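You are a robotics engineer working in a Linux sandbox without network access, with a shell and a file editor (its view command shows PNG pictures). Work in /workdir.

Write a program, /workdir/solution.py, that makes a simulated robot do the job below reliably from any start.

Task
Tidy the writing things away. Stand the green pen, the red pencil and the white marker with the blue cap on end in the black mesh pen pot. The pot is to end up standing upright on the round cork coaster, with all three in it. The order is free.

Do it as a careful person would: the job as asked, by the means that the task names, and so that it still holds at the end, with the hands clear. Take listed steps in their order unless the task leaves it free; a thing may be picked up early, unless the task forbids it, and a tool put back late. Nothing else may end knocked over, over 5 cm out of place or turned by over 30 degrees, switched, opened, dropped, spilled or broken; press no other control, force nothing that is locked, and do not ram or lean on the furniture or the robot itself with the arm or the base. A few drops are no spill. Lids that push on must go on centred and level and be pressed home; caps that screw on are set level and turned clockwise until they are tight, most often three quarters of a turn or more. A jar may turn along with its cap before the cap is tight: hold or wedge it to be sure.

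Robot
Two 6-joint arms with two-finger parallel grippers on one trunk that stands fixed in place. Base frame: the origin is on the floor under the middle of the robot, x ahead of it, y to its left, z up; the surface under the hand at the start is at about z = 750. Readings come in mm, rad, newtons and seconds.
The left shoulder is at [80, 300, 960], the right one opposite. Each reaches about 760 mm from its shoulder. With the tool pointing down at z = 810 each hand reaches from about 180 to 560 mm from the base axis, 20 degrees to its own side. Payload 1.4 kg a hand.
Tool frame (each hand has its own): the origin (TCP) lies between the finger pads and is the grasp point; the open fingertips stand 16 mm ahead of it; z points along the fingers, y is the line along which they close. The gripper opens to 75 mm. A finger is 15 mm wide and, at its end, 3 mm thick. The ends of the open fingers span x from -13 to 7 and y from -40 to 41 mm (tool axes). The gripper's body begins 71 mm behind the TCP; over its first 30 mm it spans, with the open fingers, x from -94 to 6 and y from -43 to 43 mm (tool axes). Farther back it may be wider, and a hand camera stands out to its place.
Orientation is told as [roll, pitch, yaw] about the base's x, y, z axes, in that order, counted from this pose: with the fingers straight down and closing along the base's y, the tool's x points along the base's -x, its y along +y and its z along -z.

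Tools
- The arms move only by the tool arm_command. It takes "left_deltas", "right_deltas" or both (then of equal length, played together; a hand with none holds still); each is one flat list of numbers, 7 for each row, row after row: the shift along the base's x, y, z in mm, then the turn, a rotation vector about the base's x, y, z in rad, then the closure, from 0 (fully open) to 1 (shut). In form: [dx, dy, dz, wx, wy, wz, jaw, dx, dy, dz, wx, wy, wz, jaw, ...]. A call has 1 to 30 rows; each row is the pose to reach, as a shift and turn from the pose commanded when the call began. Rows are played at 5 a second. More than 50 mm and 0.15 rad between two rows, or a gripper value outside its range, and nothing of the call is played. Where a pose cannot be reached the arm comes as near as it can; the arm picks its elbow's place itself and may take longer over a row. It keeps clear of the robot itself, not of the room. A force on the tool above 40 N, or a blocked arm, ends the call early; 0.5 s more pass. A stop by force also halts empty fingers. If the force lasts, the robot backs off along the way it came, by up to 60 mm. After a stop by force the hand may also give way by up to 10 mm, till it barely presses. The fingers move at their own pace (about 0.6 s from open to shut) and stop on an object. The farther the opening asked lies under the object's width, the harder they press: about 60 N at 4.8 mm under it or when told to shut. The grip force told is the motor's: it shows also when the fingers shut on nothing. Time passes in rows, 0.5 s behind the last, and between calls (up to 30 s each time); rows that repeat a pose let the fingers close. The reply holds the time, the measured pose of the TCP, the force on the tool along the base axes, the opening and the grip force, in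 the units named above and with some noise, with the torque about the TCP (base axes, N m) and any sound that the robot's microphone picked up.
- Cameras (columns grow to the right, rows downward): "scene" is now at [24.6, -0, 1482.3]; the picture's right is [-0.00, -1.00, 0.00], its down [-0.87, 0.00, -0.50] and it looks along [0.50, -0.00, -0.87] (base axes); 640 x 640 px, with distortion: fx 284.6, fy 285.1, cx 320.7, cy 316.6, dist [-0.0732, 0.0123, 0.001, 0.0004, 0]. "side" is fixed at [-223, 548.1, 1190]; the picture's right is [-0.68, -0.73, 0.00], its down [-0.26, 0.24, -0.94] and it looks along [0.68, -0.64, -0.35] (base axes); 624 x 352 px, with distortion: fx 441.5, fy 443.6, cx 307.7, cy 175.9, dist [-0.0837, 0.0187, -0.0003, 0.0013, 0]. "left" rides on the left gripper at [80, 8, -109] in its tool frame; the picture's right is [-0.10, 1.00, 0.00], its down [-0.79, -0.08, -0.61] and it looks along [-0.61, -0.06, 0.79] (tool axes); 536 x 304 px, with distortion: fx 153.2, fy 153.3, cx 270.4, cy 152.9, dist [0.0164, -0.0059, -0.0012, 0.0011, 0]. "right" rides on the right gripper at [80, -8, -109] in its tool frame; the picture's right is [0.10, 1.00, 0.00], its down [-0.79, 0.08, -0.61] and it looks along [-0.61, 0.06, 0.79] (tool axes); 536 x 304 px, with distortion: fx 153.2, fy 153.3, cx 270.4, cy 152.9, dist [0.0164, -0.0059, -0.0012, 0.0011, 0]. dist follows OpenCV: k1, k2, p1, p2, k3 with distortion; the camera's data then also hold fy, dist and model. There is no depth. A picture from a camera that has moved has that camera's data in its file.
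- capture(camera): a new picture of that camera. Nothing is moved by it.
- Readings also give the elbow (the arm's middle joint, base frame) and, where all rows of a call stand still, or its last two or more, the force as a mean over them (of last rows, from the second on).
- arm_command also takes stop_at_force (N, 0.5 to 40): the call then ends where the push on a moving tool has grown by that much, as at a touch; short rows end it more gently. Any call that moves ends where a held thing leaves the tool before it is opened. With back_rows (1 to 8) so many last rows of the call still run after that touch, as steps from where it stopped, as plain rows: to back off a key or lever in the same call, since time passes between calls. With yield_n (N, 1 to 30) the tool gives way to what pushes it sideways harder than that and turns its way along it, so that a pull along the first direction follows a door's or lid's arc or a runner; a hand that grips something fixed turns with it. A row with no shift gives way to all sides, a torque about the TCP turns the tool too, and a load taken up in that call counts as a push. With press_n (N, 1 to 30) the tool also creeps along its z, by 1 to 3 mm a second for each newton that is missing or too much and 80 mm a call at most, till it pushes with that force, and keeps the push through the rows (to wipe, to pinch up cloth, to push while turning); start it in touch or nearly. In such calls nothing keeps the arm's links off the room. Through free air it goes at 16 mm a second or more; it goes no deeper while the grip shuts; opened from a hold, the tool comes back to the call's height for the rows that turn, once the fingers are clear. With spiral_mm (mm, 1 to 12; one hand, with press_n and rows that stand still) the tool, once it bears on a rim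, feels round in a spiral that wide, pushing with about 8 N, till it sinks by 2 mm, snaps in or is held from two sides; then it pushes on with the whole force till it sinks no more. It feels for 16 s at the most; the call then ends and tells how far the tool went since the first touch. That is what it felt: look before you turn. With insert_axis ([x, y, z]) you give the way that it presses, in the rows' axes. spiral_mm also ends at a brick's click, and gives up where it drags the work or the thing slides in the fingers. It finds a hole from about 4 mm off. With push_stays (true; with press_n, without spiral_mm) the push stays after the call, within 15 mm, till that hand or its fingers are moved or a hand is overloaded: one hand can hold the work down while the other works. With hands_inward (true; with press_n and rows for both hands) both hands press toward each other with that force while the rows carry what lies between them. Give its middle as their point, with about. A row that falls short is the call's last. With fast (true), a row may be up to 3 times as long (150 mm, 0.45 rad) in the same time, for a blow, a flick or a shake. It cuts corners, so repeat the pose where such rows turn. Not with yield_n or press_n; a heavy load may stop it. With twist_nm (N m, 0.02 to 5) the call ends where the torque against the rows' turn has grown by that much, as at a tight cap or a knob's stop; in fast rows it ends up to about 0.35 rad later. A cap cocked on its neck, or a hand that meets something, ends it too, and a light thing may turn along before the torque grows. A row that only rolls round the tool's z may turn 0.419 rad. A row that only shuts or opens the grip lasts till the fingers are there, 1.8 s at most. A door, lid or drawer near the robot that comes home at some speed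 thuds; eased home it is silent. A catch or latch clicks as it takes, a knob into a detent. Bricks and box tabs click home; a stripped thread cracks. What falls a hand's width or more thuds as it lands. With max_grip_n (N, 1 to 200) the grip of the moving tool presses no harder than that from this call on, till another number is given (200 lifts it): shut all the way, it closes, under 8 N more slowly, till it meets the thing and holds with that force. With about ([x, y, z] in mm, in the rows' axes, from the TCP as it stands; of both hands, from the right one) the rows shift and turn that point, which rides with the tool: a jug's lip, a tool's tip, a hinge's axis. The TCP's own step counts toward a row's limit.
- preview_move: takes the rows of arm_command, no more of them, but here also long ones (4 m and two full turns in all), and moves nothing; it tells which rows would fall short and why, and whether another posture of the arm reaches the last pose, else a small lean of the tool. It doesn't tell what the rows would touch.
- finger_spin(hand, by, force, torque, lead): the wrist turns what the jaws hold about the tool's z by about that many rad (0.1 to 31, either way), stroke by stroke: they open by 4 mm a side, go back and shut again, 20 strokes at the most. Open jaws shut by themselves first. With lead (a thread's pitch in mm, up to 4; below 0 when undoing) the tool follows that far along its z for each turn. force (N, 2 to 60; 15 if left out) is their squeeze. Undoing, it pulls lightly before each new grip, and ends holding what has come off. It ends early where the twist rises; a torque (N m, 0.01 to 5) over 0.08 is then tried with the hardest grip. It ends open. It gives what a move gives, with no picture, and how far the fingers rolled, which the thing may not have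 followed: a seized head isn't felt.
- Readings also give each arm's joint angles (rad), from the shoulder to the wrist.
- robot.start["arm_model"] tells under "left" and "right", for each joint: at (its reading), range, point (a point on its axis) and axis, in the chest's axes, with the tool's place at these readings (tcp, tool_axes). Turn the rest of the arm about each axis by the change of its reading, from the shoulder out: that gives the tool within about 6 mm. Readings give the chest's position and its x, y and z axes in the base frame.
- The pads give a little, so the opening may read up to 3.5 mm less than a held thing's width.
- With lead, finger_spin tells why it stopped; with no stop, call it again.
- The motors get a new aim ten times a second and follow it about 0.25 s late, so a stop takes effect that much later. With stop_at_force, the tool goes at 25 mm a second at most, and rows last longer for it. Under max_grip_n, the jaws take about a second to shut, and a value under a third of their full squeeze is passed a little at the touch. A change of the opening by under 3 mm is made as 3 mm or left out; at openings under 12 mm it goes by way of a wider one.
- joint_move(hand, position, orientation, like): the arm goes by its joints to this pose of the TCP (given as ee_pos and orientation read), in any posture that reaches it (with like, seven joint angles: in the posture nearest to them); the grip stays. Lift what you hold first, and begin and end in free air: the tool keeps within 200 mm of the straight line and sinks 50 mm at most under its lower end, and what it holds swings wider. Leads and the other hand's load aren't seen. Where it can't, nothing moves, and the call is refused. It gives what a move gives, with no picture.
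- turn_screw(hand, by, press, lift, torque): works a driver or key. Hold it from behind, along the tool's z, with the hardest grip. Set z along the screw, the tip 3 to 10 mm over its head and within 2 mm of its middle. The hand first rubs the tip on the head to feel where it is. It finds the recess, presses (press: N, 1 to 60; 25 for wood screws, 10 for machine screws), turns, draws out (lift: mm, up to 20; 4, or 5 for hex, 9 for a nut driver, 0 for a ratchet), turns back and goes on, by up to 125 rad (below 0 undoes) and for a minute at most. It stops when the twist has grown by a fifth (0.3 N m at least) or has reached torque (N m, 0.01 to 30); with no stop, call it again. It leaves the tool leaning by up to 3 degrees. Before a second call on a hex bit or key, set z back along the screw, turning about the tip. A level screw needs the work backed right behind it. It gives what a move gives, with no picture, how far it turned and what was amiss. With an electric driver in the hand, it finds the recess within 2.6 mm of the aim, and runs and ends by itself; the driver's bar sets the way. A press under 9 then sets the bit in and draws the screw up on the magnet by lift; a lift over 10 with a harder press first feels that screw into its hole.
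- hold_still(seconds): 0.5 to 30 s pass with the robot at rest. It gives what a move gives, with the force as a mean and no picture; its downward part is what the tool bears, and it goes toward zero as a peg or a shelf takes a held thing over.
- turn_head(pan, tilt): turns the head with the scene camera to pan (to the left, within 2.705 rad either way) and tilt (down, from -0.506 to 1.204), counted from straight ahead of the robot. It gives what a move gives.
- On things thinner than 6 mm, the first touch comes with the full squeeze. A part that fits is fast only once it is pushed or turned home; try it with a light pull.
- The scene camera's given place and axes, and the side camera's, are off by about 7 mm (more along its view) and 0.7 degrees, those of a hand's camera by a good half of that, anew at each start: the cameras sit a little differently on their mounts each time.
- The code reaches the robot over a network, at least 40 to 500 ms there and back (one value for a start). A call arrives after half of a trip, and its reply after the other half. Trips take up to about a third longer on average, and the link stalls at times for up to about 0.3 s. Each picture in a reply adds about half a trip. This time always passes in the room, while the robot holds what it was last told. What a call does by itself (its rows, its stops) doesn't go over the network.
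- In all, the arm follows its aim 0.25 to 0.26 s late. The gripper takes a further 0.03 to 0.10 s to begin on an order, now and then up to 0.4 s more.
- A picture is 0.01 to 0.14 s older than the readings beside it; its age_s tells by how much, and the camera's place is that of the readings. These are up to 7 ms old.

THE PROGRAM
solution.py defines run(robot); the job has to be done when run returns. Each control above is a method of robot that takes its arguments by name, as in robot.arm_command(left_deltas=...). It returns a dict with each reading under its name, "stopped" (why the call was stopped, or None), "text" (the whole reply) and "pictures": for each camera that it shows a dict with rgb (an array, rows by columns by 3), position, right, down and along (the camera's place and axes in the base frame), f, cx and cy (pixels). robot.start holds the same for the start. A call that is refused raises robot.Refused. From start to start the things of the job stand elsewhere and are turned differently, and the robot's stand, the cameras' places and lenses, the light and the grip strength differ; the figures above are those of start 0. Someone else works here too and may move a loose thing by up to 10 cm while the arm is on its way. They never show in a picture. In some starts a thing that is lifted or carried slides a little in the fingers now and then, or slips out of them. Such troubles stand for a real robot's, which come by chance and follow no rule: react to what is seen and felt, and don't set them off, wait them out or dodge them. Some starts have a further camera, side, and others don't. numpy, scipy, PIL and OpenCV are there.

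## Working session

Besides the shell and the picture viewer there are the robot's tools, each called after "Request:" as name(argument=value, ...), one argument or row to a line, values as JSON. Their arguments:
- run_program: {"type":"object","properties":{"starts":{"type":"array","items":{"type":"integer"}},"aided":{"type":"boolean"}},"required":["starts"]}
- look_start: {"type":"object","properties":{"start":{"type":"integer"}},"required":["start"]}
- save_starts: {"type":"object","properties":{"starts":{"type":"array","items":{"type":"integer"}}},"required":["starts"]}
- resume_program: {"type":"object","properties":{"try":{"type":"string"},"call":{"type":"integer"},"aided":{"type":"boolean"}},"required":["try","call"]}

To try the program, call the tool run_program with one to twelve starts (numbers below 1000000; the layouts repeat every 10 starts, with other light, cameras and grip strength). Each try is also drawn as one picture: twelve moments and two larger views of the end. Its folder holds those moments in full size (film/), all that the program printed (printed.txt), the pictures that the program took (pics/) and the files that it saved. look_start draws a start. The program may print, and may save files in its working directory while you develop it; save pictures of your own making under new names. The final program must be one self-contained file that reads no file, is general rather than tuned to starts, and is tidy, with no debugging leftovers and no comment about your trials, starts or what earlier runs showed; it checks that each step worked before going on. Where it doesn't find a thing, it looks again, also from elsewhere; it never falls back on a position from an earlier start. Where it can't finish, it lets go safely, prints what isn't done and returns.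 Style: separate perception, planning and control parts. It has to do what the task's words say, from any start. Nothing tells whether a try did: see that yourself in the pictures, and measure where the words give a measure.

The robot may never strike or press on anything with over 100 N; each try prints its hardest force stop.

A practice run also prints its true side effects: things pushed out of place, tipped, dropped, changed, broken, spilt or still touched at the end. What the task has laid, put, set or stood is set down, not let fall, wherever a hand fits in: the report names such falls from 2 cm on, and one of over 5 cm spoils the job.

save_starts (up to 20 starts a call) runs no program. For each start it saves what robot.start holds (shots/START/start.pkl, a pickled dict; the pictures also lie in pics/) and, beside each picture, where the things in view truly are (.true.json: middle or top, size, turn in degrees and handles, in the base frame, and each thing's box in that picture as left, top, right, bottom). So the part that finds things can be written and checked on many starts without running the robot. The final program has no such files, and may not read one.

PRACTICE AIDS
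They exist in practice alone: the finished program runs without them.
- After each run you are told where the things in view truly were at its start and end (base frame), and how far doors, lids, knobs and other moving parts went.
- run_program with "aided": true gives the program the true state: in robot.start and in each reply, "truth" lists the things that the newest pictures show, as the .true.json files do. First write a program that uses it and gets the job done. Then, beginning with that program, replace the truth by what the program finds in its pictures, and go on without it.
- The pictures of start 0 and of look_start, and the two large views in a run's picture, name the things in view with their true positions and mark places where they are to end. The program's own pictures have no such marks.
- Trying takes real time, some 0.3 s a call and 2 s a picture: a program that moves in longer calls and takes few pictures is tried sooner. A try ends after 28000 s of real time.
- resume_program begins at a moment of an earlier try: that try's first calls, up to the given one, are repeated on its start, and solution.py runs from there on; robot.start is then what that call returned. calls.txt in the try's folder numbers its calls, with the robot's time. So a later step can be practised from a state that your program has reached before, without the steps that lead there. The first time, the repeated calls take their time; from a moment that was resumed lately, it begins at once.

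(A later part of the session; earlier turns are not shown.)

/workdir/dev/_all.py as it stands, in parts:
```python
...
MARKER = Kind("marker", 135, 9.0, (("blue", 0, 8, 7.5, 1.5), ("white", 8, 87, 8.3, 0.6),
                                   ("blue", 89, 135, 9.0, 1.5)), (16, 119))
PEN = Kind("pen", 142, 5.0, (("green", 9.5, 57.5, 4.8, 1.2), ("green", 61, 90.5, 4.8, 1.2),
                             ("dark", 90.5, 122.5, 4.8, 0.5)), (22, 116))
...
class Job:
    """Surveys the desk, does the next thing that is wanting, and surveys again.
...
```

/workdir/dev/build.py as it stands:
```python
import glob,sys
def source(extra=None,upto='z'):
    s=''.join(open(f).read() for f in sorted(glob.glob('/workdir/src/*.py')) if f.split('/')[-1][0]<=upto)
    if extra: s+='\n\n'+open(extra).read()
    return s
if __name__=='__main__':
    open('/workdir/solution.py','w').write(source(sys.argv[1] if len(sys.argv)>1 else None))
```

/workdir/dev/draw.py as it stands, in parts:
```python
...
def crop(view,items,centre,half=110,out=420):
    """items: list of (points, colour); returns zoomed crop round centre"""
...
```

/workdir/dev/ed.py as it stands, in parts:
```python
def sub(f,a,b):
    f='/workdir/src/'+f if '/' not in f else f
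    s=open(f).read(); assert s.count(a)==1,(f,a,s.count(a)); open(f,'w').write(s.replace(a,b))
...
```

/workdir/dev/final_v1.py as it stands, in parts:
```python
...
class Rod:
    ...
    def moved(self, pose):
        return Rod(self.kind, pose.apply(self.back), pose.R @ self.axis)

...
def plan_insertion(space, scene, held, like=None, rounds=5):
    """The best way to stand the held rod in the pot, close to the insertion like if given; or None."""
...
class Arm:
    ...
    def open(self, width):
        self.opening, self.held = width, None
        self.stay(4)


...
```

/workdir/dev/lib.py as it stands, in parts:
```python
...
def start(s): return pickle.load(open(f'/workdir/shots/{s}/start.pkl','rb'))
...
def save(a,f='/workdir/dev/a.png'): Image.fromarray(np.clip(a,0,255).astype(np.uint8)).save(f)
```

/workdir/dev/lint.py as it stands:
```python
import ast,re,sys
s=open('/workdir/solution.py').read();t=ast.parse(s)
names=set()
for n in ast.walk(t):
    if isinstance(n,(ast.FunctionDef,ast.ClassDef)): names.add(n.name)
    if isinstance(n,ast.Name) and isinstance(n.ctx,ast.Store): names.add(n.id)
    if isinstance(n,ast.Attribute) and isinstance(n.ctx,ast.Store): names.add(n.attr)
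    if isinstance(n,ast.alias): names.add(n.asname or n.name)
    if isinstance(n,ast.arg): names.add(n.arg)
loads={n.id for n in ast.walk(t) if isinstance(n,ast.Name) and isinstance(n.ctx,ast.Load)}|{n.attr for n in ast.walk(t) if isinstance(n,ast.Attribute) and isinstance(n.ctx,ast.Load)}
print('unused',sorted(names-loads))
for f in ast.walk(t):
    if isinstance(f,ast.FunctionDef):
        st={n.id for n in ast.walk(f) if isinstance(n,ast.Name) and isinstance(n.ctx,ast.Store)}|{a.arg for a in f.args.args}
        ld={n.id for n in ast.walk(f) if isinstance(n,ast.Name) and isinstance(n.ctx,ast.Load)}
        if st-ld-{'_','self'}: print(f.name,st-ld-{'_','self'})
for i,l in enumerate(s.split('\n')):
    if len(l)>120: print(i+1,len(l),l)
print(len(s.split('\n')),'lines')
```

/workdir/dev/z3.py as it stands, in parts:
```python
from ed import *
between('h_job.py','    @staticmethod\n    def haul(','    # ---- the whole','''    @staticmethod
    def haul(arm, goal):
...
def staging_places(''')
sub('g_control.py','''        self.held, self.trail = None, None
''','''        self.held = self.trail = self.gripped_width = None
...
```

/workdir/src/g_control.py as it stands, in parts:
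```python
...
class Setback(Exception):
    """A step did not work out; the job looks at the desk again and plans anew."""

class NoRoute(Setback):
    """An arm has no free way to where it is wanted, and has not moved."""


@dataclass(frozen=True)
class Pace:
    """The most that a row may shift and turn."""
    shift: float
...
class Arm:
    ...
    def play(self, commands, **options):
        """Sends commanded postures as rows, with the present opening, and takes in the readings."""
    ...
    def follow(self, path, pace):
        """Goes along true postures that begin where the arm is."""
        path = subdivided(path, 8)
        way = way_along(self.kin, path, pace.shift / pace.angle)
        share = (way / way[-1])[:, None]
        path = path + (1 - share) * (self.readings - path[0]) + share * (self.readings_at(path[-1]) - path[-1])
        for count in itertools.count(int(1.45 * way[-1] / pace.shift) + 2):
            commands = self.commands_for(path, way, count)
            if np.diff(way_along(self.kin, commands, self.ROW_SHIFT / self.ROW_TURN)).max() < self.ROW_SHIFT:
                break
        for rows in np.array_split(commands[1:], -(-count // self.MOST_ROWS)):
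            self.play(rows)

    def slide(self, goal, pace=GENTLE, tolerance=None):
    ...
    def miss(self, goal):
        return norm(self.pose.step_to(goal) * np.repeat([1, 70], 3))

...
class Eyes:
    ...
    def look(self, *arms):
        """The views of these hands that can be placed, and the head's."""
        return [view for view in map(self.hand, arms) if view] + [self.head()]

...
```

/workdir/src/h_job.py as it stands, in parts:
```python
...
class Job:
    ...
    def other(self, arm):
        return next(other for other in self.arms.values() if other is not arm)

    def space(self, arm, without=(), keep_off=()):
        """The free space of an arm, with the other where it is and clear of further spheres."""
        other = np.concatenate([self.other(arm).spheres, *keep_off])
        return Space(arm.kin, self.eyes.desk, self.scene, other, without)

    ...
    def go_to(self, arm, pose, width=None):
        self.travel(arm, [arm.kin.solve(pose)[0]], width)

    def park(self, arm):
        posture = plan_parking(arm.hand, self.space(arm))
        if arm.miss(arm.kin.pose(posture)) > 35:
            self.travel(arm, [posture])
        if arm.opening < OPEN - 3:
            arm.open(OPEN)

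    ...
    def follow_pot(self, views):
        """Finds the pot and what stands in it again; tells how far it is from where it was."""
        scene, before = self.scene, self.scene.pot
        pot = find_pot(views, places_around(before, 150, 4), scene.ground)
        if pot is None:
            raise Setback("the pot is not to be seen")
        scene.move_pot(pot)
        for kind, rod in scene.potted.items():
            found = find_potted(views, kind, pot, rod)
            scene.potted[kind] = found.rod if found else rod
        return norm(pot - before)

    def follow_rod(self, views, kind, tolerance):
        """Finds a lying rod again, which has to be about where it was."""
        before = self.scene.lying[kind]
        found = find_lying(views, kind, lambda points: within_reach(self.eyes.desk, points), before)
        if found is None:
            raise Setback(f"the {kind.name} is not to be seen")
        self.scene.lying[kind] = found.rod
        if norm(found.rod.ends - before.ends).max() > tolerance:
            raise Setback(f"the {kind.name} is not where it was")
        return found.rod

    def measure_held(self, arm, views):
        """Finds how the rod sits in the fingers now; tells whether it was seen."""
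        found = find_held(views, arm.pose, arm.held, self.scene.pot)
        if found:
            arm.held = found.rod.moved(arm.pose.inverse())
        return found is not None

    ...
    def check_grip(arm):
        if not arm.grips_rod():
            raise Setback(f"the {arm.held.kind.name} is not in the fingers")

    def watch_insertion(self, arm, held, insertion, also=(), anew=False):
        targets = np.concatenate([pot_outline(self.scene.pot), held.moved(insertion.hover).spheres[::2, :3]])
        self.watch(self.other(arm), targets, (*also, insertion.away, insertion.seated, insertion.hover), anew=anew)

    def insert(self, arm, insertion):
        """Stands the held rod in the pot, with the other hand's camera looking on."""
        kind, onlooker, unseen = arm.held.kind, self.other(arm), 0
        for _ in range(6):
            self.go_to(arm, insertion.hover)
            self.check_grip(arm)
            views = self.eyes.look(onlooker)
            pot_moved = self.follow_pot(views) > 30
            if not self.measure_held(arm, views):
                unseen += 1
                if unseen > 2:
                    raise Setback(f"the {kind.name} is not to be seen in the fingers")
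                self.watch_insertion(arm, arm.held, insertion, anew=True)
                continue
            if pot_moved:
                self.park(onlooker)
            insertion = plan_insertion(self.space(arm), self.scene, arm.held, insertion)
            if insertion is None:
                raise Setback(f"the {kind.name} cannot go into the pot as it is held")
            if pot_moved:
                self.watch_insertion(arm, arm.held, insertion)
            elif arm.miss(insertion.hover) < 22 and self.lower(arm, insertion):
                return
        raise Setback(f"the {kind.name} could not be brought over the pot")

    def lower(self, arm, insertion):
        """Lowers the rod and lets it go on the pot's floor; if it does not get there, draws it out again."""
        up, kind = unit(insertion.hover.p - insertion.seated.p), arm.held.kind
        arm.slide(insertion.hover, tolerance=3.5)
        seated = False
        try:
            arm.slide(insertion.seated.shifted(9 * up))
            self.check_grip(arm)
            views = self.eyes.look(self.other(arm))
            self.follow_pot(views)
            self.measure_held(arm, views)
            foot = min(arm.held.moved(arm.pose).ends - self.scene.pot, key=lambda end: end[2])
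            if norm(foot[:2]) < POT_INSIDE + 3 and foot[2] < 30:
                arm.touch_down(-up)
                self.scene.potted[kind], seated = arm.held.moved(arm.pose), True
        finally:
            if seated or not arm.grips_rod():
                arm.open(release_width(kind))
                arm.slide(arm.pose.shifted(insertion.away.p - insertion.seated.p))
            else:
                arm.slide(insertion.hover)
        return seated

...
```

```bash
cd /workdir && cat > solution.py <<'EOF'
def run(robot):
    print(robot.start["text"][:1500])
EOF
cat runs/020_start13120/calls.txt | awk '{printf "%s:%s:%s ", $1,$2,substr($4,1,3)}' | fold -w 200; echo; ls runs/020_start13120/pics/*.png | xargs -n1 basename | tr '\n' ' '
```

```text
1:1.2:tur 2:1.4:cap 3:2.0:cap 4:2.8:cap 5:6.0:arm 6:8.3:arm 7:8.5:cap 8:9.1:cap 9:9.9:cap 10:21.9:arm 11:26.1:arm 12:30.1:arm 13:30.2:cap 14:31.0:cap 15:33.2:arm 16:33.4:cap 17:35.4:arm 18:36.5:arm 19
:39.4:arm 20:41.6:arm 21:43.5:arm 22:47.6:arm 23:51.1:arm 24:51.3:cap 25:52.0:cap 26:54.2:arm 27:54.4:cap 28:55.1:cap 29:57.2:arm 30:58.4:arm 31:59.6:arm 32:63.1:arm 33:63.2:cap 34:63.9:cap 35:67.7:ar
m 36:72.2:arm 37:76.5:arm 38:81.0:arm 39:85.1:arm 40:85.3:cap 41:87.5:arm 42:90.3:arm 43:91.8:arm 44:94.1:arm 45:97.7:arm 46:99.5:arm 47:99.7:cap 48:100.3:cap 49:101.0:cap 50:112.3:arm 51:116.3:arm 52
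:120.8:arm 53:120.9:cap 54:121.6:cap 55:124.0:arm 56:124.4:cap 57:126.6:arm 58:129.5:arm 59:131.8:arm 60:133.9:arm 61:139.4:arm 62:139.6:cap 63:140.3:cap 64:143.1:arm 65:146.6:arm 66:146.8:cap 67:147.
5:cap 68:151.0:arm 69:152.5:arm 70:154.9:arm 71:159.6:arm 72:161.5:arm 73:165.7:arm 74:169.5:arm 75:169.8:cap 76:170.3:cap 77:171.0:cap 78:182.3:arm 79:187.4:arm 80:187.7:cap 81:188.3:cap 82:190.8:arm
 83:190.9:cap 84:192.7:arm 85:195.6:arm 86:197.7:arm 87:199.5:arm 88:203.6:arm 89:207.3:arm 90:207.4:cap 91:208.2:cap 92:210.7:arm 93:211.8:arm 94:215.3:arm 95:215.5:cap 96:216.2:cap 97:220.2:arm 98:2
21.7:arm 99:224.0:arm 100:228.1:arm 101:230.1:arm 102:234.0:arm 103:234.2:cap 104:234.7:cap 105:235.6:cap 106:249.2:arm 107:253.5:arm 108:253.7:cap 109:254.4:cap 110:257.1:arm 111:257.3:cap 112:259.1:
arm 113:262.0:arm 114:264.1:arm 115:266.0:arm 116:269.3:arm 117:271.0:arm 118:276.1:arm 119:279.7:arm 120:281.6:arm 121:281.8:cap 122:282.4:cap 123:283.4:cap 124:294.8:arm 125:298.7:arm 126:302.4:arm 
127:302.6:cap 128:303.2:cap 129:305.8:arm 130:306.0:cap 131:308.0:arm 132:310.9:arm 133:313.6:arm 134:315.5:arm 135:319.9:arm 136:324.0:arm 137:324.2:cap 138:325.0:cap 139:328.0:arm 140:329.2:arm 141:
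330.4:arm 142:333.7:arm 143:333.9:cap 144:334.6:cap 145:339.2:arm 146:340.7:arm 147:343.0:arm 148:346.8:arm 149:352.3:arm 150:354.0:arm 151:354.2:cap 152:354.8:cap 153:355.6:cap 154:367.2:arm 155:370.
9:arm 156:374.8:arm 157:375.0:cap 158:375.6:cap 159:376.3:cap 160:381.4:arm 161:381.6:cap 162:382.1:cap 163:383.0:cap 164:387.3:arm 165:389.2:arm 166:391.9:arm 167:393.5:arm 168:394.8:arm 169:395.0:ca
p 170:395.6:cap 171:396.4:cap 172:398.8:arm 173:400.6:arm 174:402.3:arm 175:404.0:arm 176:405.7:arm 177:405.9:cap 178:406.5:cap 179:407.2:cap 180:409.5:arm 181:411.1:arm 182:412.6:arm 183:414.1:arm 18
4:414.3:cap 185:414.8:cap 186:415.5:cap 187:417.4:arm 188:418.5:arm 189:419.9:arm 190:421.0:arm 191:421.1:cap 192:421.7:cap 193:422.4:cap 194:424.6:arm 195:427.6:arm 196:429.0:arm 197:431.8:arm 198:43
6.7:arm 199:438.6:arm 200:442.3:arm 201:446.0:arm 202:446.2:cap 203:446.8:cap 204:447.6:cap 
000_left.png 000_right.png 000_scene.png 000_side.png 002_scene.png 003_left.png 004_right.png 008_scene.png 009_left.png 010_right.png 016_left.png 017_scene.png 019_left.png 030_right.png 031_scene.png 033_right.png 034_scene.png 040_right.png 041_scene.png 049_left.png 059_scene.png 060_left.png 061_right.png 067_left.png 068_scene.png 070_left.png 078_right.png 079_scene.png 082_right.png 083_scene.png 093_scene.png 094_left.png 095_right.png 099_left.png 100_scene.png 102_left.png 110_right.png 111_scene.png 115_right.png 116_scene.png 124_scene.png 125_left.png 126_right.png 130_right.png 131_scene.png 133_right.png 144_scene.png 145_left.png 146_right.png 151_right.png 152_scene.png 154_right.png 162_left.png 163_scene.png 168_left.png 169_scene.png 177_scene.png 178_left.png 179_right.png 184_left.png 185_right.png 186_scene.png 188_left.png 189_right.png 190_scene.png 196_left.png 197_right.png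 198_scene.png 204_left.png 205_right.png 206_scene.png 211_left.png 212_right.png 213_scene.png 218_left.png 219_right.png 220_scene.png 230_scene.png 231_left.png 232_right.png 
```

Request:
resume_program(
  try="020_start8776",
  call=52,
)

```text
start 8776: the program ran to its end; ended at 122 s after 0 calls; force stops 0; side effects: pen is still touched; picture: runs/022_start8776/film.png
truly, at the start (base frame, mm): pencil middle [422.0, -128.0, 754.0], turned 54.0 degrees; pen pot middle [421.0, 54.0, 799.0], turned 165.0 degrees; pen middle [438.0, 150.0, 755.0], turned -10.0 degrees; marker pen middle [572.0, 325.0, 759.0], turned -20.0 degrees; coaster middle [575.0, -150.0, 753.0], turned 39.0 degrees; microfibre cloth middle [483.0, -432.0, 751.0], its own corners [[385.0, -348.0, 751.0], [398.0, -525.0, 751.0], [575.0, -513.0, 751.0], [562.0, -337.0, 751.0]], 100% lying open; foam windscreen middle [760.0, 325.0, 1011.0], turned -88.0 degrees; down arrow key middle [769.0, 298.0, 776.0], slid to -0.0 (shut 0.0, open 3.0); back arrow key middle [769.0, 317.0, 776.0], slid to -0.0 (shut 0.0, open 3.0); forward arrow key middle [769.0, 279.0, 776.0], slid to -0.0 (shut 0.0, open 3.0); fn key middle [769.0, 346.0, 776.0], slid to -0.0 (shut 0.0, open 3.0); menu key middle [769.0, 370.0, 776.0], slid to -0.0 (shut 0.0, open 3.0); microphone middle [787.0, 329.0, 953.0], turned to -0.0 degrees (shut 0.0, open -45.0); second alt key middle [769.0, 394.0, 776.0], slid to -0.0 (shut 0.0, open 3.0); up arrow key middle [788.0, 298.0, 778.0], slid to -0.0 (shut 0.0, open 3.0); second shift key middle [788.0, 337.0, 778.0], slid to -0.0 (shut 0.0, open 3.0)
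truly, at the end (base frame, mm): pencil middle [422.0, -128.0, 754.0], turned 54.0 degrees; pen pot middle [421.0, 53.0, 799.0], turned 165.0 degrees; pen middle [497.0, 80.0, 895.0], turned -47.0 degrees; marker pen middle [420.0, 39.0, 819.0], turned 71.0 degrees; coaster middle [575.0, -150.0, 753.0], turned 39.0 degrees; foam windscreen middle [760.0, 325.0, 1011.0], turned -88.0 degrees; forward arrow key middle [769.0, 279.0, 776.0], slid to -0.0 (shut 0.0, open 3.0); down arrow key middle [769.0, 298.0, 776.0], slid to -0.0 (shut 0.0, open 3.0); microphone middle [787.0, 329.0, 953.0], turned to -0.0 degrees (shut 0.0, open -45.0); back arrow key middle [769.0, 317.0, 776.0], slid to -0.0 (shut 0.0, open 3.0); up arrow key middle [788.0, 298.0, 778.0], slid to -0.0 (shut 0.0, open 3.0); fn key middle [769.0, 346.0, 776.0], slid to -0.0 (shut 0.0, open 3.0); computer mouse middle [849.0, 83.0, 773.0], turned -79.0 degrees; second shift key middle [788.0, 337.0, 778.0], slid to -0.0 (shut 0.0, open 3.0); menu key middle [769.0, 370.0, 776.0], slid to -0.0 (shut 0.0, open 3.0); pgdn key middle [830.0, 279.0, 781.0], slid to -0.0 (shut 0.0, open 3.0)
truly, parts that move: down arrow key slides from 0 (shut) to 3 (open) mm: -0 at the start, -0 to -0 on the way, -0 at the end; back arrow key slides from 0 (shut) to 3 (open) mm: -0 at the start, -0 to -0 on the way, -0 at the end; forward arrow key slides from 0 (shut) to 3 (open) mm: -0 at the start, -0 to -0 on the way, -0 at the end; fn key slides from 0 (shut) to 3 (open) mm: -0 at the start, -0 to -0 on the way, -0 at the end; menu key slides from 0 (shut) to 3 (open) mm: -0 at the start, -0 to -0 on the way, -0 at the end; microphone turns from 0 (shut) to -45 (open) degrees: -0 at the start, -0 to -0 on the way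, -0 at the end; second alt key slides from 0 (shut) to 3 (open) mm: -0 at the start, -0 to -0 on the way, -0 at the end; up arrow key slides from 0 (shut) to 3 (open) mm: -0 at the start, -0 to -0 on the way, -0 at the end
clock: 122.2
left_ee_pos: [288.2, 309.3, 979.6]
left_orientation: [-0.333, -0.264, -0.017]
left_ft_force: [2.4, 1.1, 0.9]
left_torque: [0.02, 0.03, -0.03]
left_gripper_width: 74.5
left_finger_force: 0.0
left_joint angles: [-0.269, -0.169, 0.0, 1.998, 1.155, 1.178, -0.3]
left_elbow: [35.7, 292.8, 1220.1]
right_ee_pos: [458.8, 108.3, 924.6]
right_orientation: [-0.637, 0.033, 2.039]
right_ft_force: [0.8, 1.9, -1.3]
right_torque: [-0.05, -0.02, 0.0]
right_gripper_width: 11.0
right_finger_force: 26.6
right_joint angles: [0.955, 0.794, 0.0, 1.122, 0.656, 1.878, -1.185]
right_elbow: [180.0, -129.9, 1145.1]
right joints allow a turn about the tool's z of: [3.316, -0.873]
chest position: [0.1, -0.1, 959.9]
chest axes: [[1.0, 0.0, 0.0], [0.0, 1.0, 0.0], [0.0, 0.0, 1.0]]
head pan, tilt: [-0.002, 1.051]
```

```bash
cd /workdir && cp dev/final_v1.py solution.py && python3 -c "
from PIL import Image
import numpy as np
d='runs/020_start13120/pics/'
W=Image.new('RGB',(1608,960))
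for i,n in enumerate(['030_right','033_right','040_right']):
    W.paste(Image.open(d+n+'.png'),(536*i,0))
for i,n in enumerate(['031_scene','034_scene','041_scene']):
    W.paste(Image.open(d+n+'.png').crop((160,130,428,380)).resize((536,500),Image.LANCZOS),(536*i,310))
W.crop((0,0,1608,810)).save('dev/a.png')
"; cat src/d_things.py
```

```text
# ======================================================================
# Perception: finding the things in located pictures
# ======================================================================

@lru_cache(None)
def band_stations(kind):
    """For each band, places along the rod with their lengths; negative just beyond its ends."""
    stations = []
    for colour, start, end, radius, weight in kind.bands:
        count = int(np.ceil((end - start) / 2.5))
        inside = start + (np.arange(count) + 0.5) * (end - start) / count
        alike = [(a, b) for c, a, b, _, _ in kind.bands if c == colour and a != start]
        beyond = [s for s in (start - 4, start - 2, end + 2, end + 4) if not any(a - 3 < s < b + 3 for a, b in alike)]
        lengths = np.r_[np.full(count, (end - start) / count), np.full(len(beyond), -2.0)]
        stations.append((colour, np.r_[inside, beyond], lengths, radius, weight))
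    return stations


def rod_match(view, kind, backs, axes, pot=None):
    """For many poses of a rod: a score, the length of its telling colour that is seen, and that is in view."""
    score, seen, in_view = np.zeros((3, len(backs)))
    axes, side = axes[:, None], unit(np.cross(axes, backs - view.pose.p))[:, None]
    for colour, s, lengths, radius, weight in band_stations(kind):
        points = backs[:, None] + s[:, None] * axes
        cosine = np.sum(unit(points - view.pose.p) * axes, -1)
        slant = np.sqrt(np.maximum(1 - cosine ** 2, 0.05))
        points = points + (0.8 * radius * cosine / slant)[..., None] * axes
        pixels = view.project(points)
        outline = view.project(points + radius * side) - pixels
        half, across = np.minimum(norm(outline), 30)[..., None], unit(outline)
        inner, outer = np.maximum(0.8 * half - 1.0, 0.25 * half) * across, (1.1 * half + 1.2) * across
        mark = view.marks["reddish or glare" if colour == "reddish" and pot is None else colour]
        core = (sample(mark, pixels) + sample(mark, pixels + inner) + sample(mark, pixels - inner)) / 3
        flank = (sample(mark, pixels + outer) + sample(mark, pixels - outer)) / 2
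        shown = view.sees(points, pixels) * slant
        doubt = 0.25 if pot is None else np.where(behind_mesh(view, points, pot), 0.02, 0.15)
        gain = np.where(lengths > 0, core - 0.7 * flank - doubt, core - flank)
        score += weight * np.sum(shown * gain * lengths, 1)
        if colour == kind.bands[0][0]:
            seen += np.sum(shown * np.clip(2 * (core - flank), 0, 1) * lengths.clip(0), 1)
            in_view += np.sum(shown * lengths.clip(0), 1)
    return score, seen, in_view


def behind_mesh(view, points, pot):
    """Whether the pot's wall stands between the camera and points in or near the pot."""
    sight = view.pose.p - points
    below = pot[2] + POT_HEIGHT - points[..., 2]
    crossing = points + sight * (below / np.maximum(sight[..., 2], 1))[..., None]
    return (below > 0) & (norm(crossing[..., :2] - pot[:2]) > POT_INSIDE)


@dataclass(frozen=True)
class Sighting:
    """A rod as found, with its score and how many mm of its colour each view saw and could have seen."""
    rod: Rod
    score: float
    seen: np.ndarray
    in_view: np.ndarray

    def convincing(self, length, share):
        return self.seen.max() >= length and self.seen.sum() >= share * self.in_view.sum()


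def fit_rod(views, kind, poses, seeds, sigma, penalty, pot=None):
    """The best rod that poses(parameters) gives; plain colours count as far as the telling one backs them."""
    def score(params):
        total, seen, _ = np.sum([rod_match(view, kind, *poses(params), pot) for view in views], 0)
        return np.minimum(total, 0.2 * total + 1.6 * seen + 10) - penalty(params)

    params, value = climb(score, seeds, np.array(sigma, float), rounds=11)
    backs, axes = poses(params[None])
    _, seen, in_view = np.array([rod_match(view, kind, backs, axes, pot) for view in views])[..., 0].T
    return Sighting(Rod(kind, backs[0], axes[0]), value, seen, in_view)


def moved_penalty(backs, axes, near):
    """What it counts against these poses that they are not that of the rod near."""
    if near is None:
        return 0.0
    fronts = backs + near.kind.length * axes
    return 15 * ramp(np.maximum(norm(backs - near.ends[0]), norm(fronts - near.ends[1])), 6, 30)


def find_lying(views, kind, within, near=None):
    """A rod that lies on the desk where within(points) holds; only close to the rod near, if given."""
    level, random = DESK_Z + kind.radius, np.random.default_rng(2)
    colour = kind.bands[0][0]
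    places = np.concatenate([np.arange(start, end) for c, start, end, _, _ in kind.bands if c == colour])
    seeds = [np.empty((0, 3))] if near is None else [[[*near.middle[:2], bearing(near.axis)]]]
    for view in views:
        pixels = np.argwhere(view.marks[colour] > 0.35)[:, ::-1]
        points = view.onto_level(pixels, level)
        points = points[within(points) & (near is None or norm(points - near.middle) < 260)]
        if len(points) < 5:
            continue
        points = points[np.unique(np.rint(points[:, :2] / 3), axis=0, return_index=True)[1]]
        first = points[random.integers(len(points), size=900)]
        around = cKDTree(points).query_ball_point(first, 0.7 * kind.length)
        second = points[[random.choice(found) for found in around]]
        angle = bearing(second - first) + np.pi * random.integers(2, size=len(first))
        middle = first + (kind.length / 2 - random.choice(places, len(first)))[:, None] * heading(angle)
        seeds.append(np.column_stack([middle[:, :2], angle]))
    seeds = np.concatenate(seeds)
    if not len(seeds):
        return None

    def poses(params):
        axes = heading(params[:, 2])
        return at_height(params, level) - axes * kind.length / 2, axes

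    def search(seeds):
        return fit_rod(views, kind, poses, seeds, (3, 3, 0.04), lambda params: moved_penalty(*poses(params), near))

    found = search(seeds)
    middles = found.rod.at(np.arange(0, kind.length, 3.0))
    turned = np.column_stack([middles[:, :2], np.full(len(middles), bearing(-found.rod.axis))])
    found = max(found, search(turned), key=lambda f: f.score)
    return found if found.convincing(25 if near is None else 12, 0.45) and found.score > 15 else None


def find_potted(views, kind, pot, near=None):
    """A rod that stands on the pot's floor and comes out through its mouth, or None.

    In doubt it is taken to lean right across the pot, and as the rod near does.
    """
    room, random = POT_INSIDE - kind.radius + 1.5, np.random.default_rng(3)
    floor, rise = pot[2] + POT_FLOOR + 0.4 * kind.radius, POT_HEIGHT - POT_FLOOR - 0.4 * kind.radius
    foot = heading(random.uniform(0, 2 * np.pi, 2500)) * room * random.uniform(0, 1, (2500, 1)) ** 0.35
    mouth = heading(random.uniform(0, 2 * np.pi, 2500)) * room * random.uniform(0, 1, (2500, 1)) ** 0.15
    seeds = np.column_stack([foot[:, :2], mouth[:, :2]])

    def search(back_down):
        def poses(params):
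            feet = at_height(pot[:2] + params[:, :2], floor)
            axes = unit(at_height(params[:, 2:] - params[:, :2], rise))
            return (feet, axes) if back_down else (feet + axes * kind.length, -axes)

        def penalty(params):
            outside = np.maximum(norm(params.reshape(-1, 2, 2)) - room, 0)
            steep = np.maximum(1.6 * room - norm(params[:, 2:] - params[:, :2]), 0)
            return 4 * np.sum(outside ** 2, 1) + 0.8 * np.minimum(steep, 30) + moved_penalty(*poses(params), near)

        return fit_rod(views, kind, poses, seeds, (4, 4, 3, 3), penalty, pot)

    found = max(search(True), search(False), key=lambda f: f.score)
    return found if found.convincing(12, 0.12) and found.score > 10 else None


def find_held(views, tool, held, pot):
    """The rod in the fingers, which may have slid or swung from where it was held; or None."""
    station, across = held.station, np.cross(held.axis, [0, 1, 0])
    spread = np.array([5, 4, 3.5, 0.15, 0.035])

    def poses(params):
        along, out, aside, swing, skew = params.T[..., None]
        axes = unit(np.cos(swing) * held.axis + np.sin(swing) * across + skew * [0, 1, 0])
        backs = held.at(station) + out * across + aside * [0, 1, 0] - (station + along) * axes
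        return tool.apply(backs), axes @ tool.R.T

    random = np.random.default_rng(5)
    seeds = random.normal(size=(3000, 5)) * spread * random.choice([0.4, 1.5, 4], (3000, 1)) ** [1, 0, 0, 1, 0]
    found = fit_rod(views, held.kind, poses, seeds, spread * [0.7, 0.5, 0.5, 0.2, 0.5],
                    lambda params: np.log1p((params / spread) ** 2) @ [4, 4.5, 4.5, 2, 4.5], pot)
    return found if found.convincing(2.5, 0.2) and found.score > 14 else None


RIM_BAND, FOOT_BAND = (39.0, 92.0, 2.0, 5.5), (38.8, 4.0, 2.0, 8.0)


def band_outline(view, pots, ring, band):
    """Where a band (radius, level, thickness, height) of the pot shows: pixels, outward normals, half widths.

    A pot is given by its place and by how far its axis leans toward x and y.
    """
    radius, level, thickness, height = band
    axis = unit(at_height(pots[:, 3:], 1.0))[:, None]
    middle = pots[:, None, :3] + level * axis
    points = middle + radius * (ring - np.sum(ring * axis, -1)[..., None] * UP)
    pixels = view.project(points)
    outward = unit(np.roll(pixels, -1, 1) - np.roll(pixels, 1, 1))[..., ::-1] * [1, -1]
    outward *= np.sign(np.sum(outward * (pixels - view.project(middle)), -1))[..., None]
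    half = sum(np.abs(np.sum((view.project(points + reach / 2) - pixels) * outward, -1))
               for reach in (thickness * ring, height * axis))
    return pixels, outward, np.minimum(half, 20)[..., None]


def pot_match(view, pots, count):
    """How well the dark rim and the dark foot of a pot show at these places, and the share in view."""
    ring = circle(1.0, count)

    def edge(pixels, outward, half):
        inner = sample(view.shade, pixels + np.maximum(half - 0.9, 0) * outward)
        outer = sample(view.shade, pixels + (half + 1.0) * outward)
        shown = view.uncovered(pixels)
        return np.mean([shown * np.clip(inner - outer, -0.4, 0.7) * ramp(inner, 0.2, 0.7), shown], -1)

    pixels, outward, half = band_outline(view, pots, ring, RIM_BAND)
    rim = edge(pixels, outward, half) + edge(pixels, -outward, half)
    match, shown = 0.3 * rim + 0.4 * edge(*band_outline(view, pots, ring, FOOT_BAND))
    floor = view.project(pots[:, None, :3] + circle(24.0, 8) + POT_FLOOR * UP)
    filled = view.uncovered(floor) * (ramp(sample(view.shade, floor), 0.3, 0.7) - 0.6)
    return 2 * match + 0.3 * filled.mean(1), shown


def fit_pot(views, pots, seeds, sigma, penalty=None):
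    """The best pot among those that pots(parameters) gives, if it is plain to see."""
    def score(params, count=48):
        total = sum(pot_match(view, pots(params), count)[0] for view in views)
        return total - penalty(params) if penalty else total

    if len(seeds) > 600:
        seeds = seeds[np.argsort(-score(seeds, 12))[:600]]
    pot = pots(climb(score, seeds, np.array(sigma, float))[0][None])
    match, shown = np.array([pot_match(view, pot, 48) for view in views])[..., 0].T
    return pot[0] if shown.max() > 0.45 and match.sum() > 0.45 * shown.sum() else None


def find_pot(views, places, ground):
    """The middle of the underside of a pot that stands near one of the places, or None."""
    def pots(params):
        return np.column_stack([params, ground(params), np.zeros_like(params)])

    pot = fit_pot(views, pots, places[:, :2], (2, 2))
    return None if pot is None else pot[:3]


def find_carried_pot(views, near):
    """A pot in the air close to the place near: its place and its lean, or None."""
    spread = np.array([6, 6, 6, 0.05, 0.05])
    seeds = np.random.default_rng(4).normal(size=(2500, 5)) * spread
    return fit_pot(views, lambda params: params + np.r_[near, 0, 0], seeds, spread / 3,
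                   lambda params: 0.004 * norm(params / spread) ** 2)


def behind_pot(view, points, pot, height=POT_HEIGHT):
    """Whether the pot, if it had this height, would stand between the camera and points on the desk."""
    sight = view.pose.p - points
    foot, mouth = (points + sight * np.maximum(level - points[..., 2:], 0) / sight[..., 2:]
                   for level in (pot[2], pot[2] + height))
    return segment_distance(pot[:2], foot[..., :2], mouth[..., :2]) < POT_RADIUS + 2


def coaster_match(view, places, count, pot):
    """How well the edge of a cork disc shows at these places, and the share of it in view."""
    light, red, blue = np.moveaxis(blur(view.colour, 0.6), -1, 0)
    cork = 1.2 * light - 8 * red
    plain = ramp(np.abs(red - 0.25), 0.22, 0.12) * ramp(np.abs(blue + 0.53), 0.36, 0.22)
    ring = circle(1.0, count)
    gap = (1.5 + 0.9 * view.pixel_size(places))[:, None, None]
    inner, outer = (view.project(places[:, None] + (COASTER_RADIUS + side * gap) * ring) for side in (-1, 1))
    shown = view.uncovered(inner) & view.uncovered(outer) & (sample(view.marks["dark"], inner) < 0.5)
    if pot is not None:
        shown &= ~behind_pot(view, places[:, None] + COASTER_RADIUS * ring, pot)
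    step = np.clip(sample(cork, inner) - sample(cork, outer), -0.6, 1.0)
    sharpness = ramp(view.pixel_size(places), 5.0, 1.5)
    step *= sample(plain, inner) * ramp(sample(red, outer), 0.55, 0.45)
    return np.mean(shown * (step - 0.25), 1) * sharpness, shown.mean(1) * sharpness


def find_coaster(views, seeds, pot=None):
    """The middle of the coaster's top, near one of the seeds, or None.  The pot may hide a part of it."""
    def match(params, count=72):
        places = at_height(params, DESK_Z + COASTER_HEIGHT)
        return np.sum([coaster_match(view, places, count, pot) for view in views], 0)

    seeds = seeds[:, :2]
    if len(seeds) > 600:
        seeds = seeds[np.argsort(-match(seeds, 16)[0])[:600]]
    place, score = climb(lambda params: match(params)[0], seeds, np.full(2, 2.0), rounds=7)
    return at_height(place, DESK_Z + COASTER_HEIGHT) if score > 0.06 + 0.1 * match(place[None])[1, 0] else None


def within_reach(desk, points):
    """Whether points lie over the strip of the desk where the things of the job can be."""
    depth = desk.depth(points)
    return (depth > -70) & (depth < 400) & (norm(points[..., :2]) < 820) & (np.abs(points[..., 1]) < 560)


def places_around(point, reach, step):
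    return point + level_grid((-reach, -reach), (reach + 0.1, reach + 0.1), step, 0).reshape(-1, 3)


def desk_places(desk):
    places = desk.points[::2, ::2].reshape(-1, 3)
    return places[within_reach(desk, places) & (desk.depth(places) > 10)]


def mirage(lying, views, pot):
    """Whether what seems a lying rod may be one in the pot, seen against the desk."""
    order = np.argsort(lying.seen)
    confirmed = len(views) > 1 and lying.seen[order[-2]] > 12
    in_line = behind_pot(views[order[-1]], lying.rod.middle, pot, lying.rod.kind.length)
    return lying.rod.distance(pot) < POT_RADIUS - 8 or (in_line and not confirmed)


def read_scene(views, desk, last):
    """All that the views show, and what has to be presumed from the last scene."""
    pot = find_pot(views, desk_places(desk), last.ground)
    scene = Scene(coaster=find_coaster(views, desk_places(desk), pot))
    if pot is not None:
        if scene.coaster is None and last.coaster is not None and norm(pot - last.coaster) < COASTER_RADIUS:
            scene.coaster = last.coaster
            scene.presumed.add("coaster")
        pot = scene.pot = find_pot(views, places_around(pot, 10, 2), scene.ground)
    for kind in KINDS:
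        lying, potted = find_lying(views, kind, lambda points: within_reach(desk, points)), None
        if pot is not None:
            lying = None if lying and mirage(lying, views, pot) else lying
            potted = find_potted(views, kind, pot)
        if potted and not (lying and lying.score > potted.score):
            scene.potted[kind] = potted.rod
        elif lying:
            scene.lying[kind] = lying.rod
        elif pot is not None and kind in last.potted:
            scene.potted[kind] = last.potted[kind].shifted(pot - last.pot)
            scene.presumed.add(kind.name)
    return scene
```

View /workdir/dev/a.png

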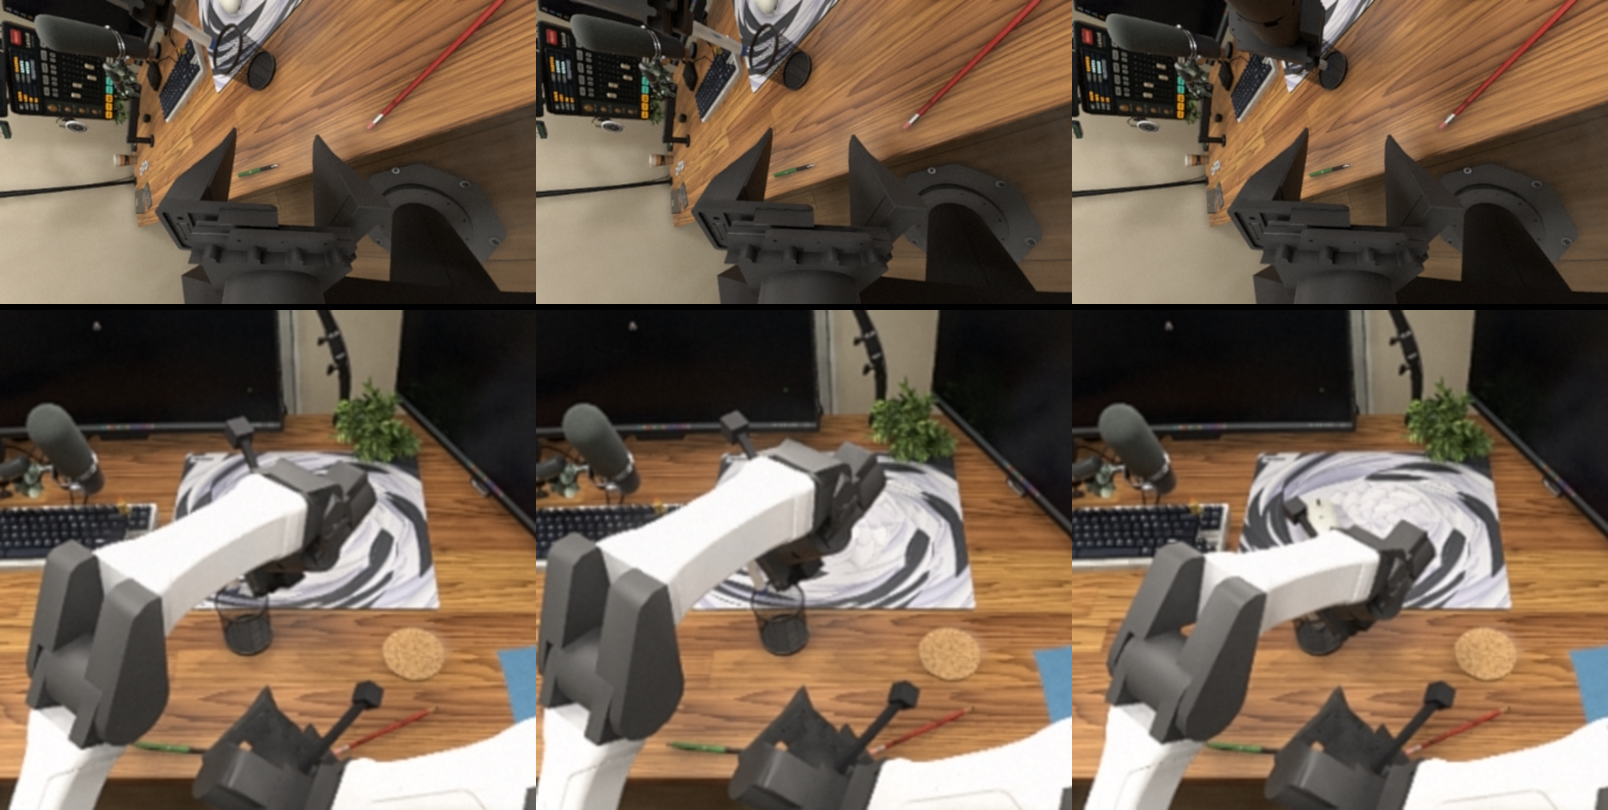

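```bash
cd /workdir && cat dev/ed.py && cp -r src dev/src_v1 && cd dev && python3 - <<'EOF'
from ed import *
sub('g_control.py','''class NoRoute(Setback):
    """An arm has no free way to where it is wanted, and has not moved."""
''','''class NoRoute(Setback):
    """An arm has no free way to where it is wanted, and has not moved."""


class Unseen(Setback):
    """A thing does not show in the pictures where it should."""
''')
sub('g_control.py','''        """Goes along true postures that begin where the arm is."""''',
'''        """Goes along true postures that begin where the arm is; each later call first makes up the last one's lag."""''')
sub('g_control.py','''        for rows in np.array_split(commands[1:], -(-count // self.MOST_ROWS)):
            self.play(rows)
''','''        bounds = np.linspace(1, count, -(-count // self.MOST_ROWS) + 1).round().astype(int)
        for first, last in zip(bounds, bounds[1:]):
            self.play(commands[first:last + 1])
''')
sub('h_job.py','raise Setback("the pot is not to be seen")','raise Unseen("the pot is not to be seen")')
sub('h_job.py','raise Setback(f"the {kind.name} is not to be seen")','raise Unseen(f"the {kind.name} is not to be seen")')
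s=open('../src/h_job.py').read()
a=s.index('    def insert(self, arm, insertion):'); b=s.index('    def lower(self, arm, insertion):')
s=s[:a]+'''    def bring_rod(self, arm, insertion):
        """Takes the held rod to its place over the pot; the other arm makes way if it has to."""
        try:
            self.go_to(arm, insertion.hover)
        except NoRoute:
            self.park(self.other(arm))
            self.go_to(arm, insertion.hover)
            self.watch_insertion(arm, arm.held, insertion)
        self.check_grip(arm)

    def aim_rod(self, arm, insertion):
        """Looks at the pot and the held rod, and plans the insertion anew for what is seen."""
        kind, onlooker = arm.held.kind, self.other(arm)
        views = self.eyes.look(onlooker)
        pot_moved = self.follow_pot(views) > 30
        if not self.measure_held(arm, views):
            raise Unseen(f"the {kind.name} is not to be seen in the fingers")
        if pot_moved:
            self.park(onlooker)
        insertion = plan_insertion(self.space(arm), self.scene, arm.held, insertion)
        if insertion is None:
            raise Setback(f"the {kind.name} cannot go into the pot as it is held")
        if pot_moved:
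            self.watch_insertion(arm, arm.held, insertion)
        return insertion

    def insert(self, arm, insertion):
        """Stands the held rod in the pot, with the other hand's camera looking on, from elsewhere if need be."""
        held, unseen = arm.held, 0
        for _ in range(7):
            self.bring_rod(arm, insertion)
            try:
                insertion = self.aim_rod(arm, insertion)
                if arm.miss(insertion.hover) < 22 and self.lower(arm, insertion):
                    return
            except Unseen:
                unseen += 1
                if unseen > 2:
                    raise
                self.watch_insertion(arm, held, insertion, anew=True)
        raise Setback(f"the {held.kind.name} could not be brought over the pot")

'''+s[b:]
open('../src/h_job.py','w').write(s)
EOF
cd .. && python3 dev/build.py && python3 dev/lint.py; diff dev/final_v1.py solution.py | head -130; cat dev/sim2.sh
```

```text
def sub(f,a,b):
    f='/workdir/src/'+f if '/' not in f else f
    s=open(f).read(); assert s.count(a)==1,(f,a,s.count(a)); open(f,'w').write(s.replace(a,b))
def between(f,a,b,new):
    f='/workdir/src/'+f
    s=open(f).read(); assert s.count(a)==1,(f,a,s.count(a)); i=s.index(a); j=s.index(b,i+1) if b else len(s)
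    open(f,'w').write(s[:i]+new+s[j:])
unused ['_', '__getitem__', '__init__', '__matmul__', 'run']
2328 lines
1634a1635,1638
> class Unseen(Setback):
>     """A thing does not show in the pictures where it should."""
> 
> 
1741c1745
<         """Goes along true postures that begin where the arm is."""
---
>         """Goes along true postures that begin where the arm is; each later call first makes up the last one's lag."""
1750,1751c1754,1756
<         for rows in np.array_split(commands[1:], -(-count // self.MOST_ROWS)):
<             self.play(rows)
---
>         bounds = np.linspace(1, count, -(-count // self.MOST_ROWS) + 1).round().astype(int)
>         for first, last in zip(bounds, bounds[1:]):
>             self.play(commands[first:last + 1])
1981c1986
<             raise Setback("the pot is not to be seen")
---
>             raise Unseen("the pot is not to be seen")
1993c1998
<             raise Setback(f"the {kind.name} is not to be seen")
---
>             raise Unseen(f"the {kind.name} is not to be seen")
2045,2048c2050,2052
<     def insert(self, arm, insertion):
<         """Stands the held rod in the pot, with the other hand's camera looking on."""
<         kind, onlooker, unseen = arm.held.kind, self.other(arm), 0
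<         for _ in range(6):
---
>     def bring_rod(self, arm, insertion):
>         """Takes the held rod to its place over the pot; the other arm makes way if it has to."""
>         try:
2050,2053c2054,2085
<             self.check_grip(arm)
<             views = self.eyes.look(onlooker)
<             pot_moved = self.follow_pot(views) > 30
<             if not self.measure_held(arm, views):
---
>         except NoRoute:
>             self.park(self.other(arm))
>             self.go_to(arm, insertion.hover)
>             self.watch_insertion(arm, arm.held, insertion)
>         self.check_grip(arm)
> 
>     def aim_rod(self, arm, insertion):
>         """Looks at the pot and the held rod, and plans the insertion anew for what is seen."""
>         kind, onlooker = arm.held.kind, self.other(arm)
>         views = self.eyes.look(onlooker)
>         pot_moved = self.follow_pot(views) > 30
>         if not self.measure_held(arm, views):
>             raise Unseen(f"the {kind.name} is not to be seen in the fingers")
>         if pot_moved:
>             self.park(onlooker)
>         insertion = plan_insertion(self.space(arm), self.scene, arm.held, insertion)
>         if insertion is None:
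>             raise Setback(f"the {kind.name} cannot go into the pot as it is held")
>         if pot_moved:
>             self.watch_insertion(arm, arm.held, insertion)
>         return insertion
> 
>     def insert(self, arm, insertion):
>         """Stands the held rod in the pot, with the other hand's camera looking on, from elsewhere if need be."""
>         held, unseen = arm.held, 0
>         for _ in range(7):
>             self.bring_rod(arm, insertion)
>             try:
>                 insertion = self.aim_rod(arm, insertion)
>                 if arm.miss(insertion.hover) < 22 and self.lower(arm, insertion):
>                     return
>             except Unseen:
2056,2068c2088,2090
<                     raise Setback(f"the {kind.name} is not to be seen in the fingers")
<                 self.watch_insertion(arm, arm.held, insertion, anew=True)
<                 continue
<             if pot_moved:
<                 self.park(onlooker)
<             insertion = plan_insertion(self.space(arm), self.scene, arm.held, insertion)
<             if insertion is None:
<                 raise Setback(f"the {kind.name} cannot go into the pot as it is held")
<             if pot_moved:
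<                 self.watch_insertion(arm, arm.held, insertion)
<             elif arm.miss(insertion.hover) < 22 and self.lower(arm, insertion):
<                 return
<         raise Setback(f"the {kind.name} could not be brought over the pot")
---
>                     raise
>                 self.watch_insertion(arm, held, insertion, anew=True)
>         raise Setback(f"the {held.kind.name} could not be brought over the pot")
export OMP_NUM_THREADS=1; python3 -c "import lib"; python3 sim.py "list($1)[::2]" > s3.txt 2>&1 & sleep 1; python3 sim.py "list($1)[1::2]" > s4.txt 2>&1; wait
cat s3.txt s4.txt | grep -c " ok "; cat s3.txt s4.txt | grep -v " ok " | cut -c1-${2:-330}
```

```bash
cd /workdir && cat dev/rec.py > dev/rec_force.py && cat >> dev/rec_force.py <<'EOF'
_done=set()
_go, _fp, _lower = Job.go_to, Job.follow_pot, Job.lower
def go_to(self, arm, pose, width=None):
    if arm.held is not None and ("route", arm.held.kind) not in _done and arm.held.kind is not MARKER:
        _done.add(("route", arm.held.kind)); print("forced NoRoute"); raise NoRoute("forced")
    return _go(self, arm, pose, width)
FORCE=[False]
def follow_pot(self, views):
    if FORCE[0]:
        FORCE[0]=False; print("forced Unseen"); raise Unseen("forced")
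    return _fp(self, views)
def lower(self, arm, insertion):
    if ("seen", arm.held.kind) not in _done and arm.held.kind is not PEN:
        _done.add(("seen", arm.held.kind)); FORCE[0]=True
    return _lower(self, arm, insertion)
Job.go_to, Job.follow_pot, Job.lower = go_to, follow_pot, lower
EOF
python3 dev/build.py dev/rec_force.py
```

```text
(no output)
```

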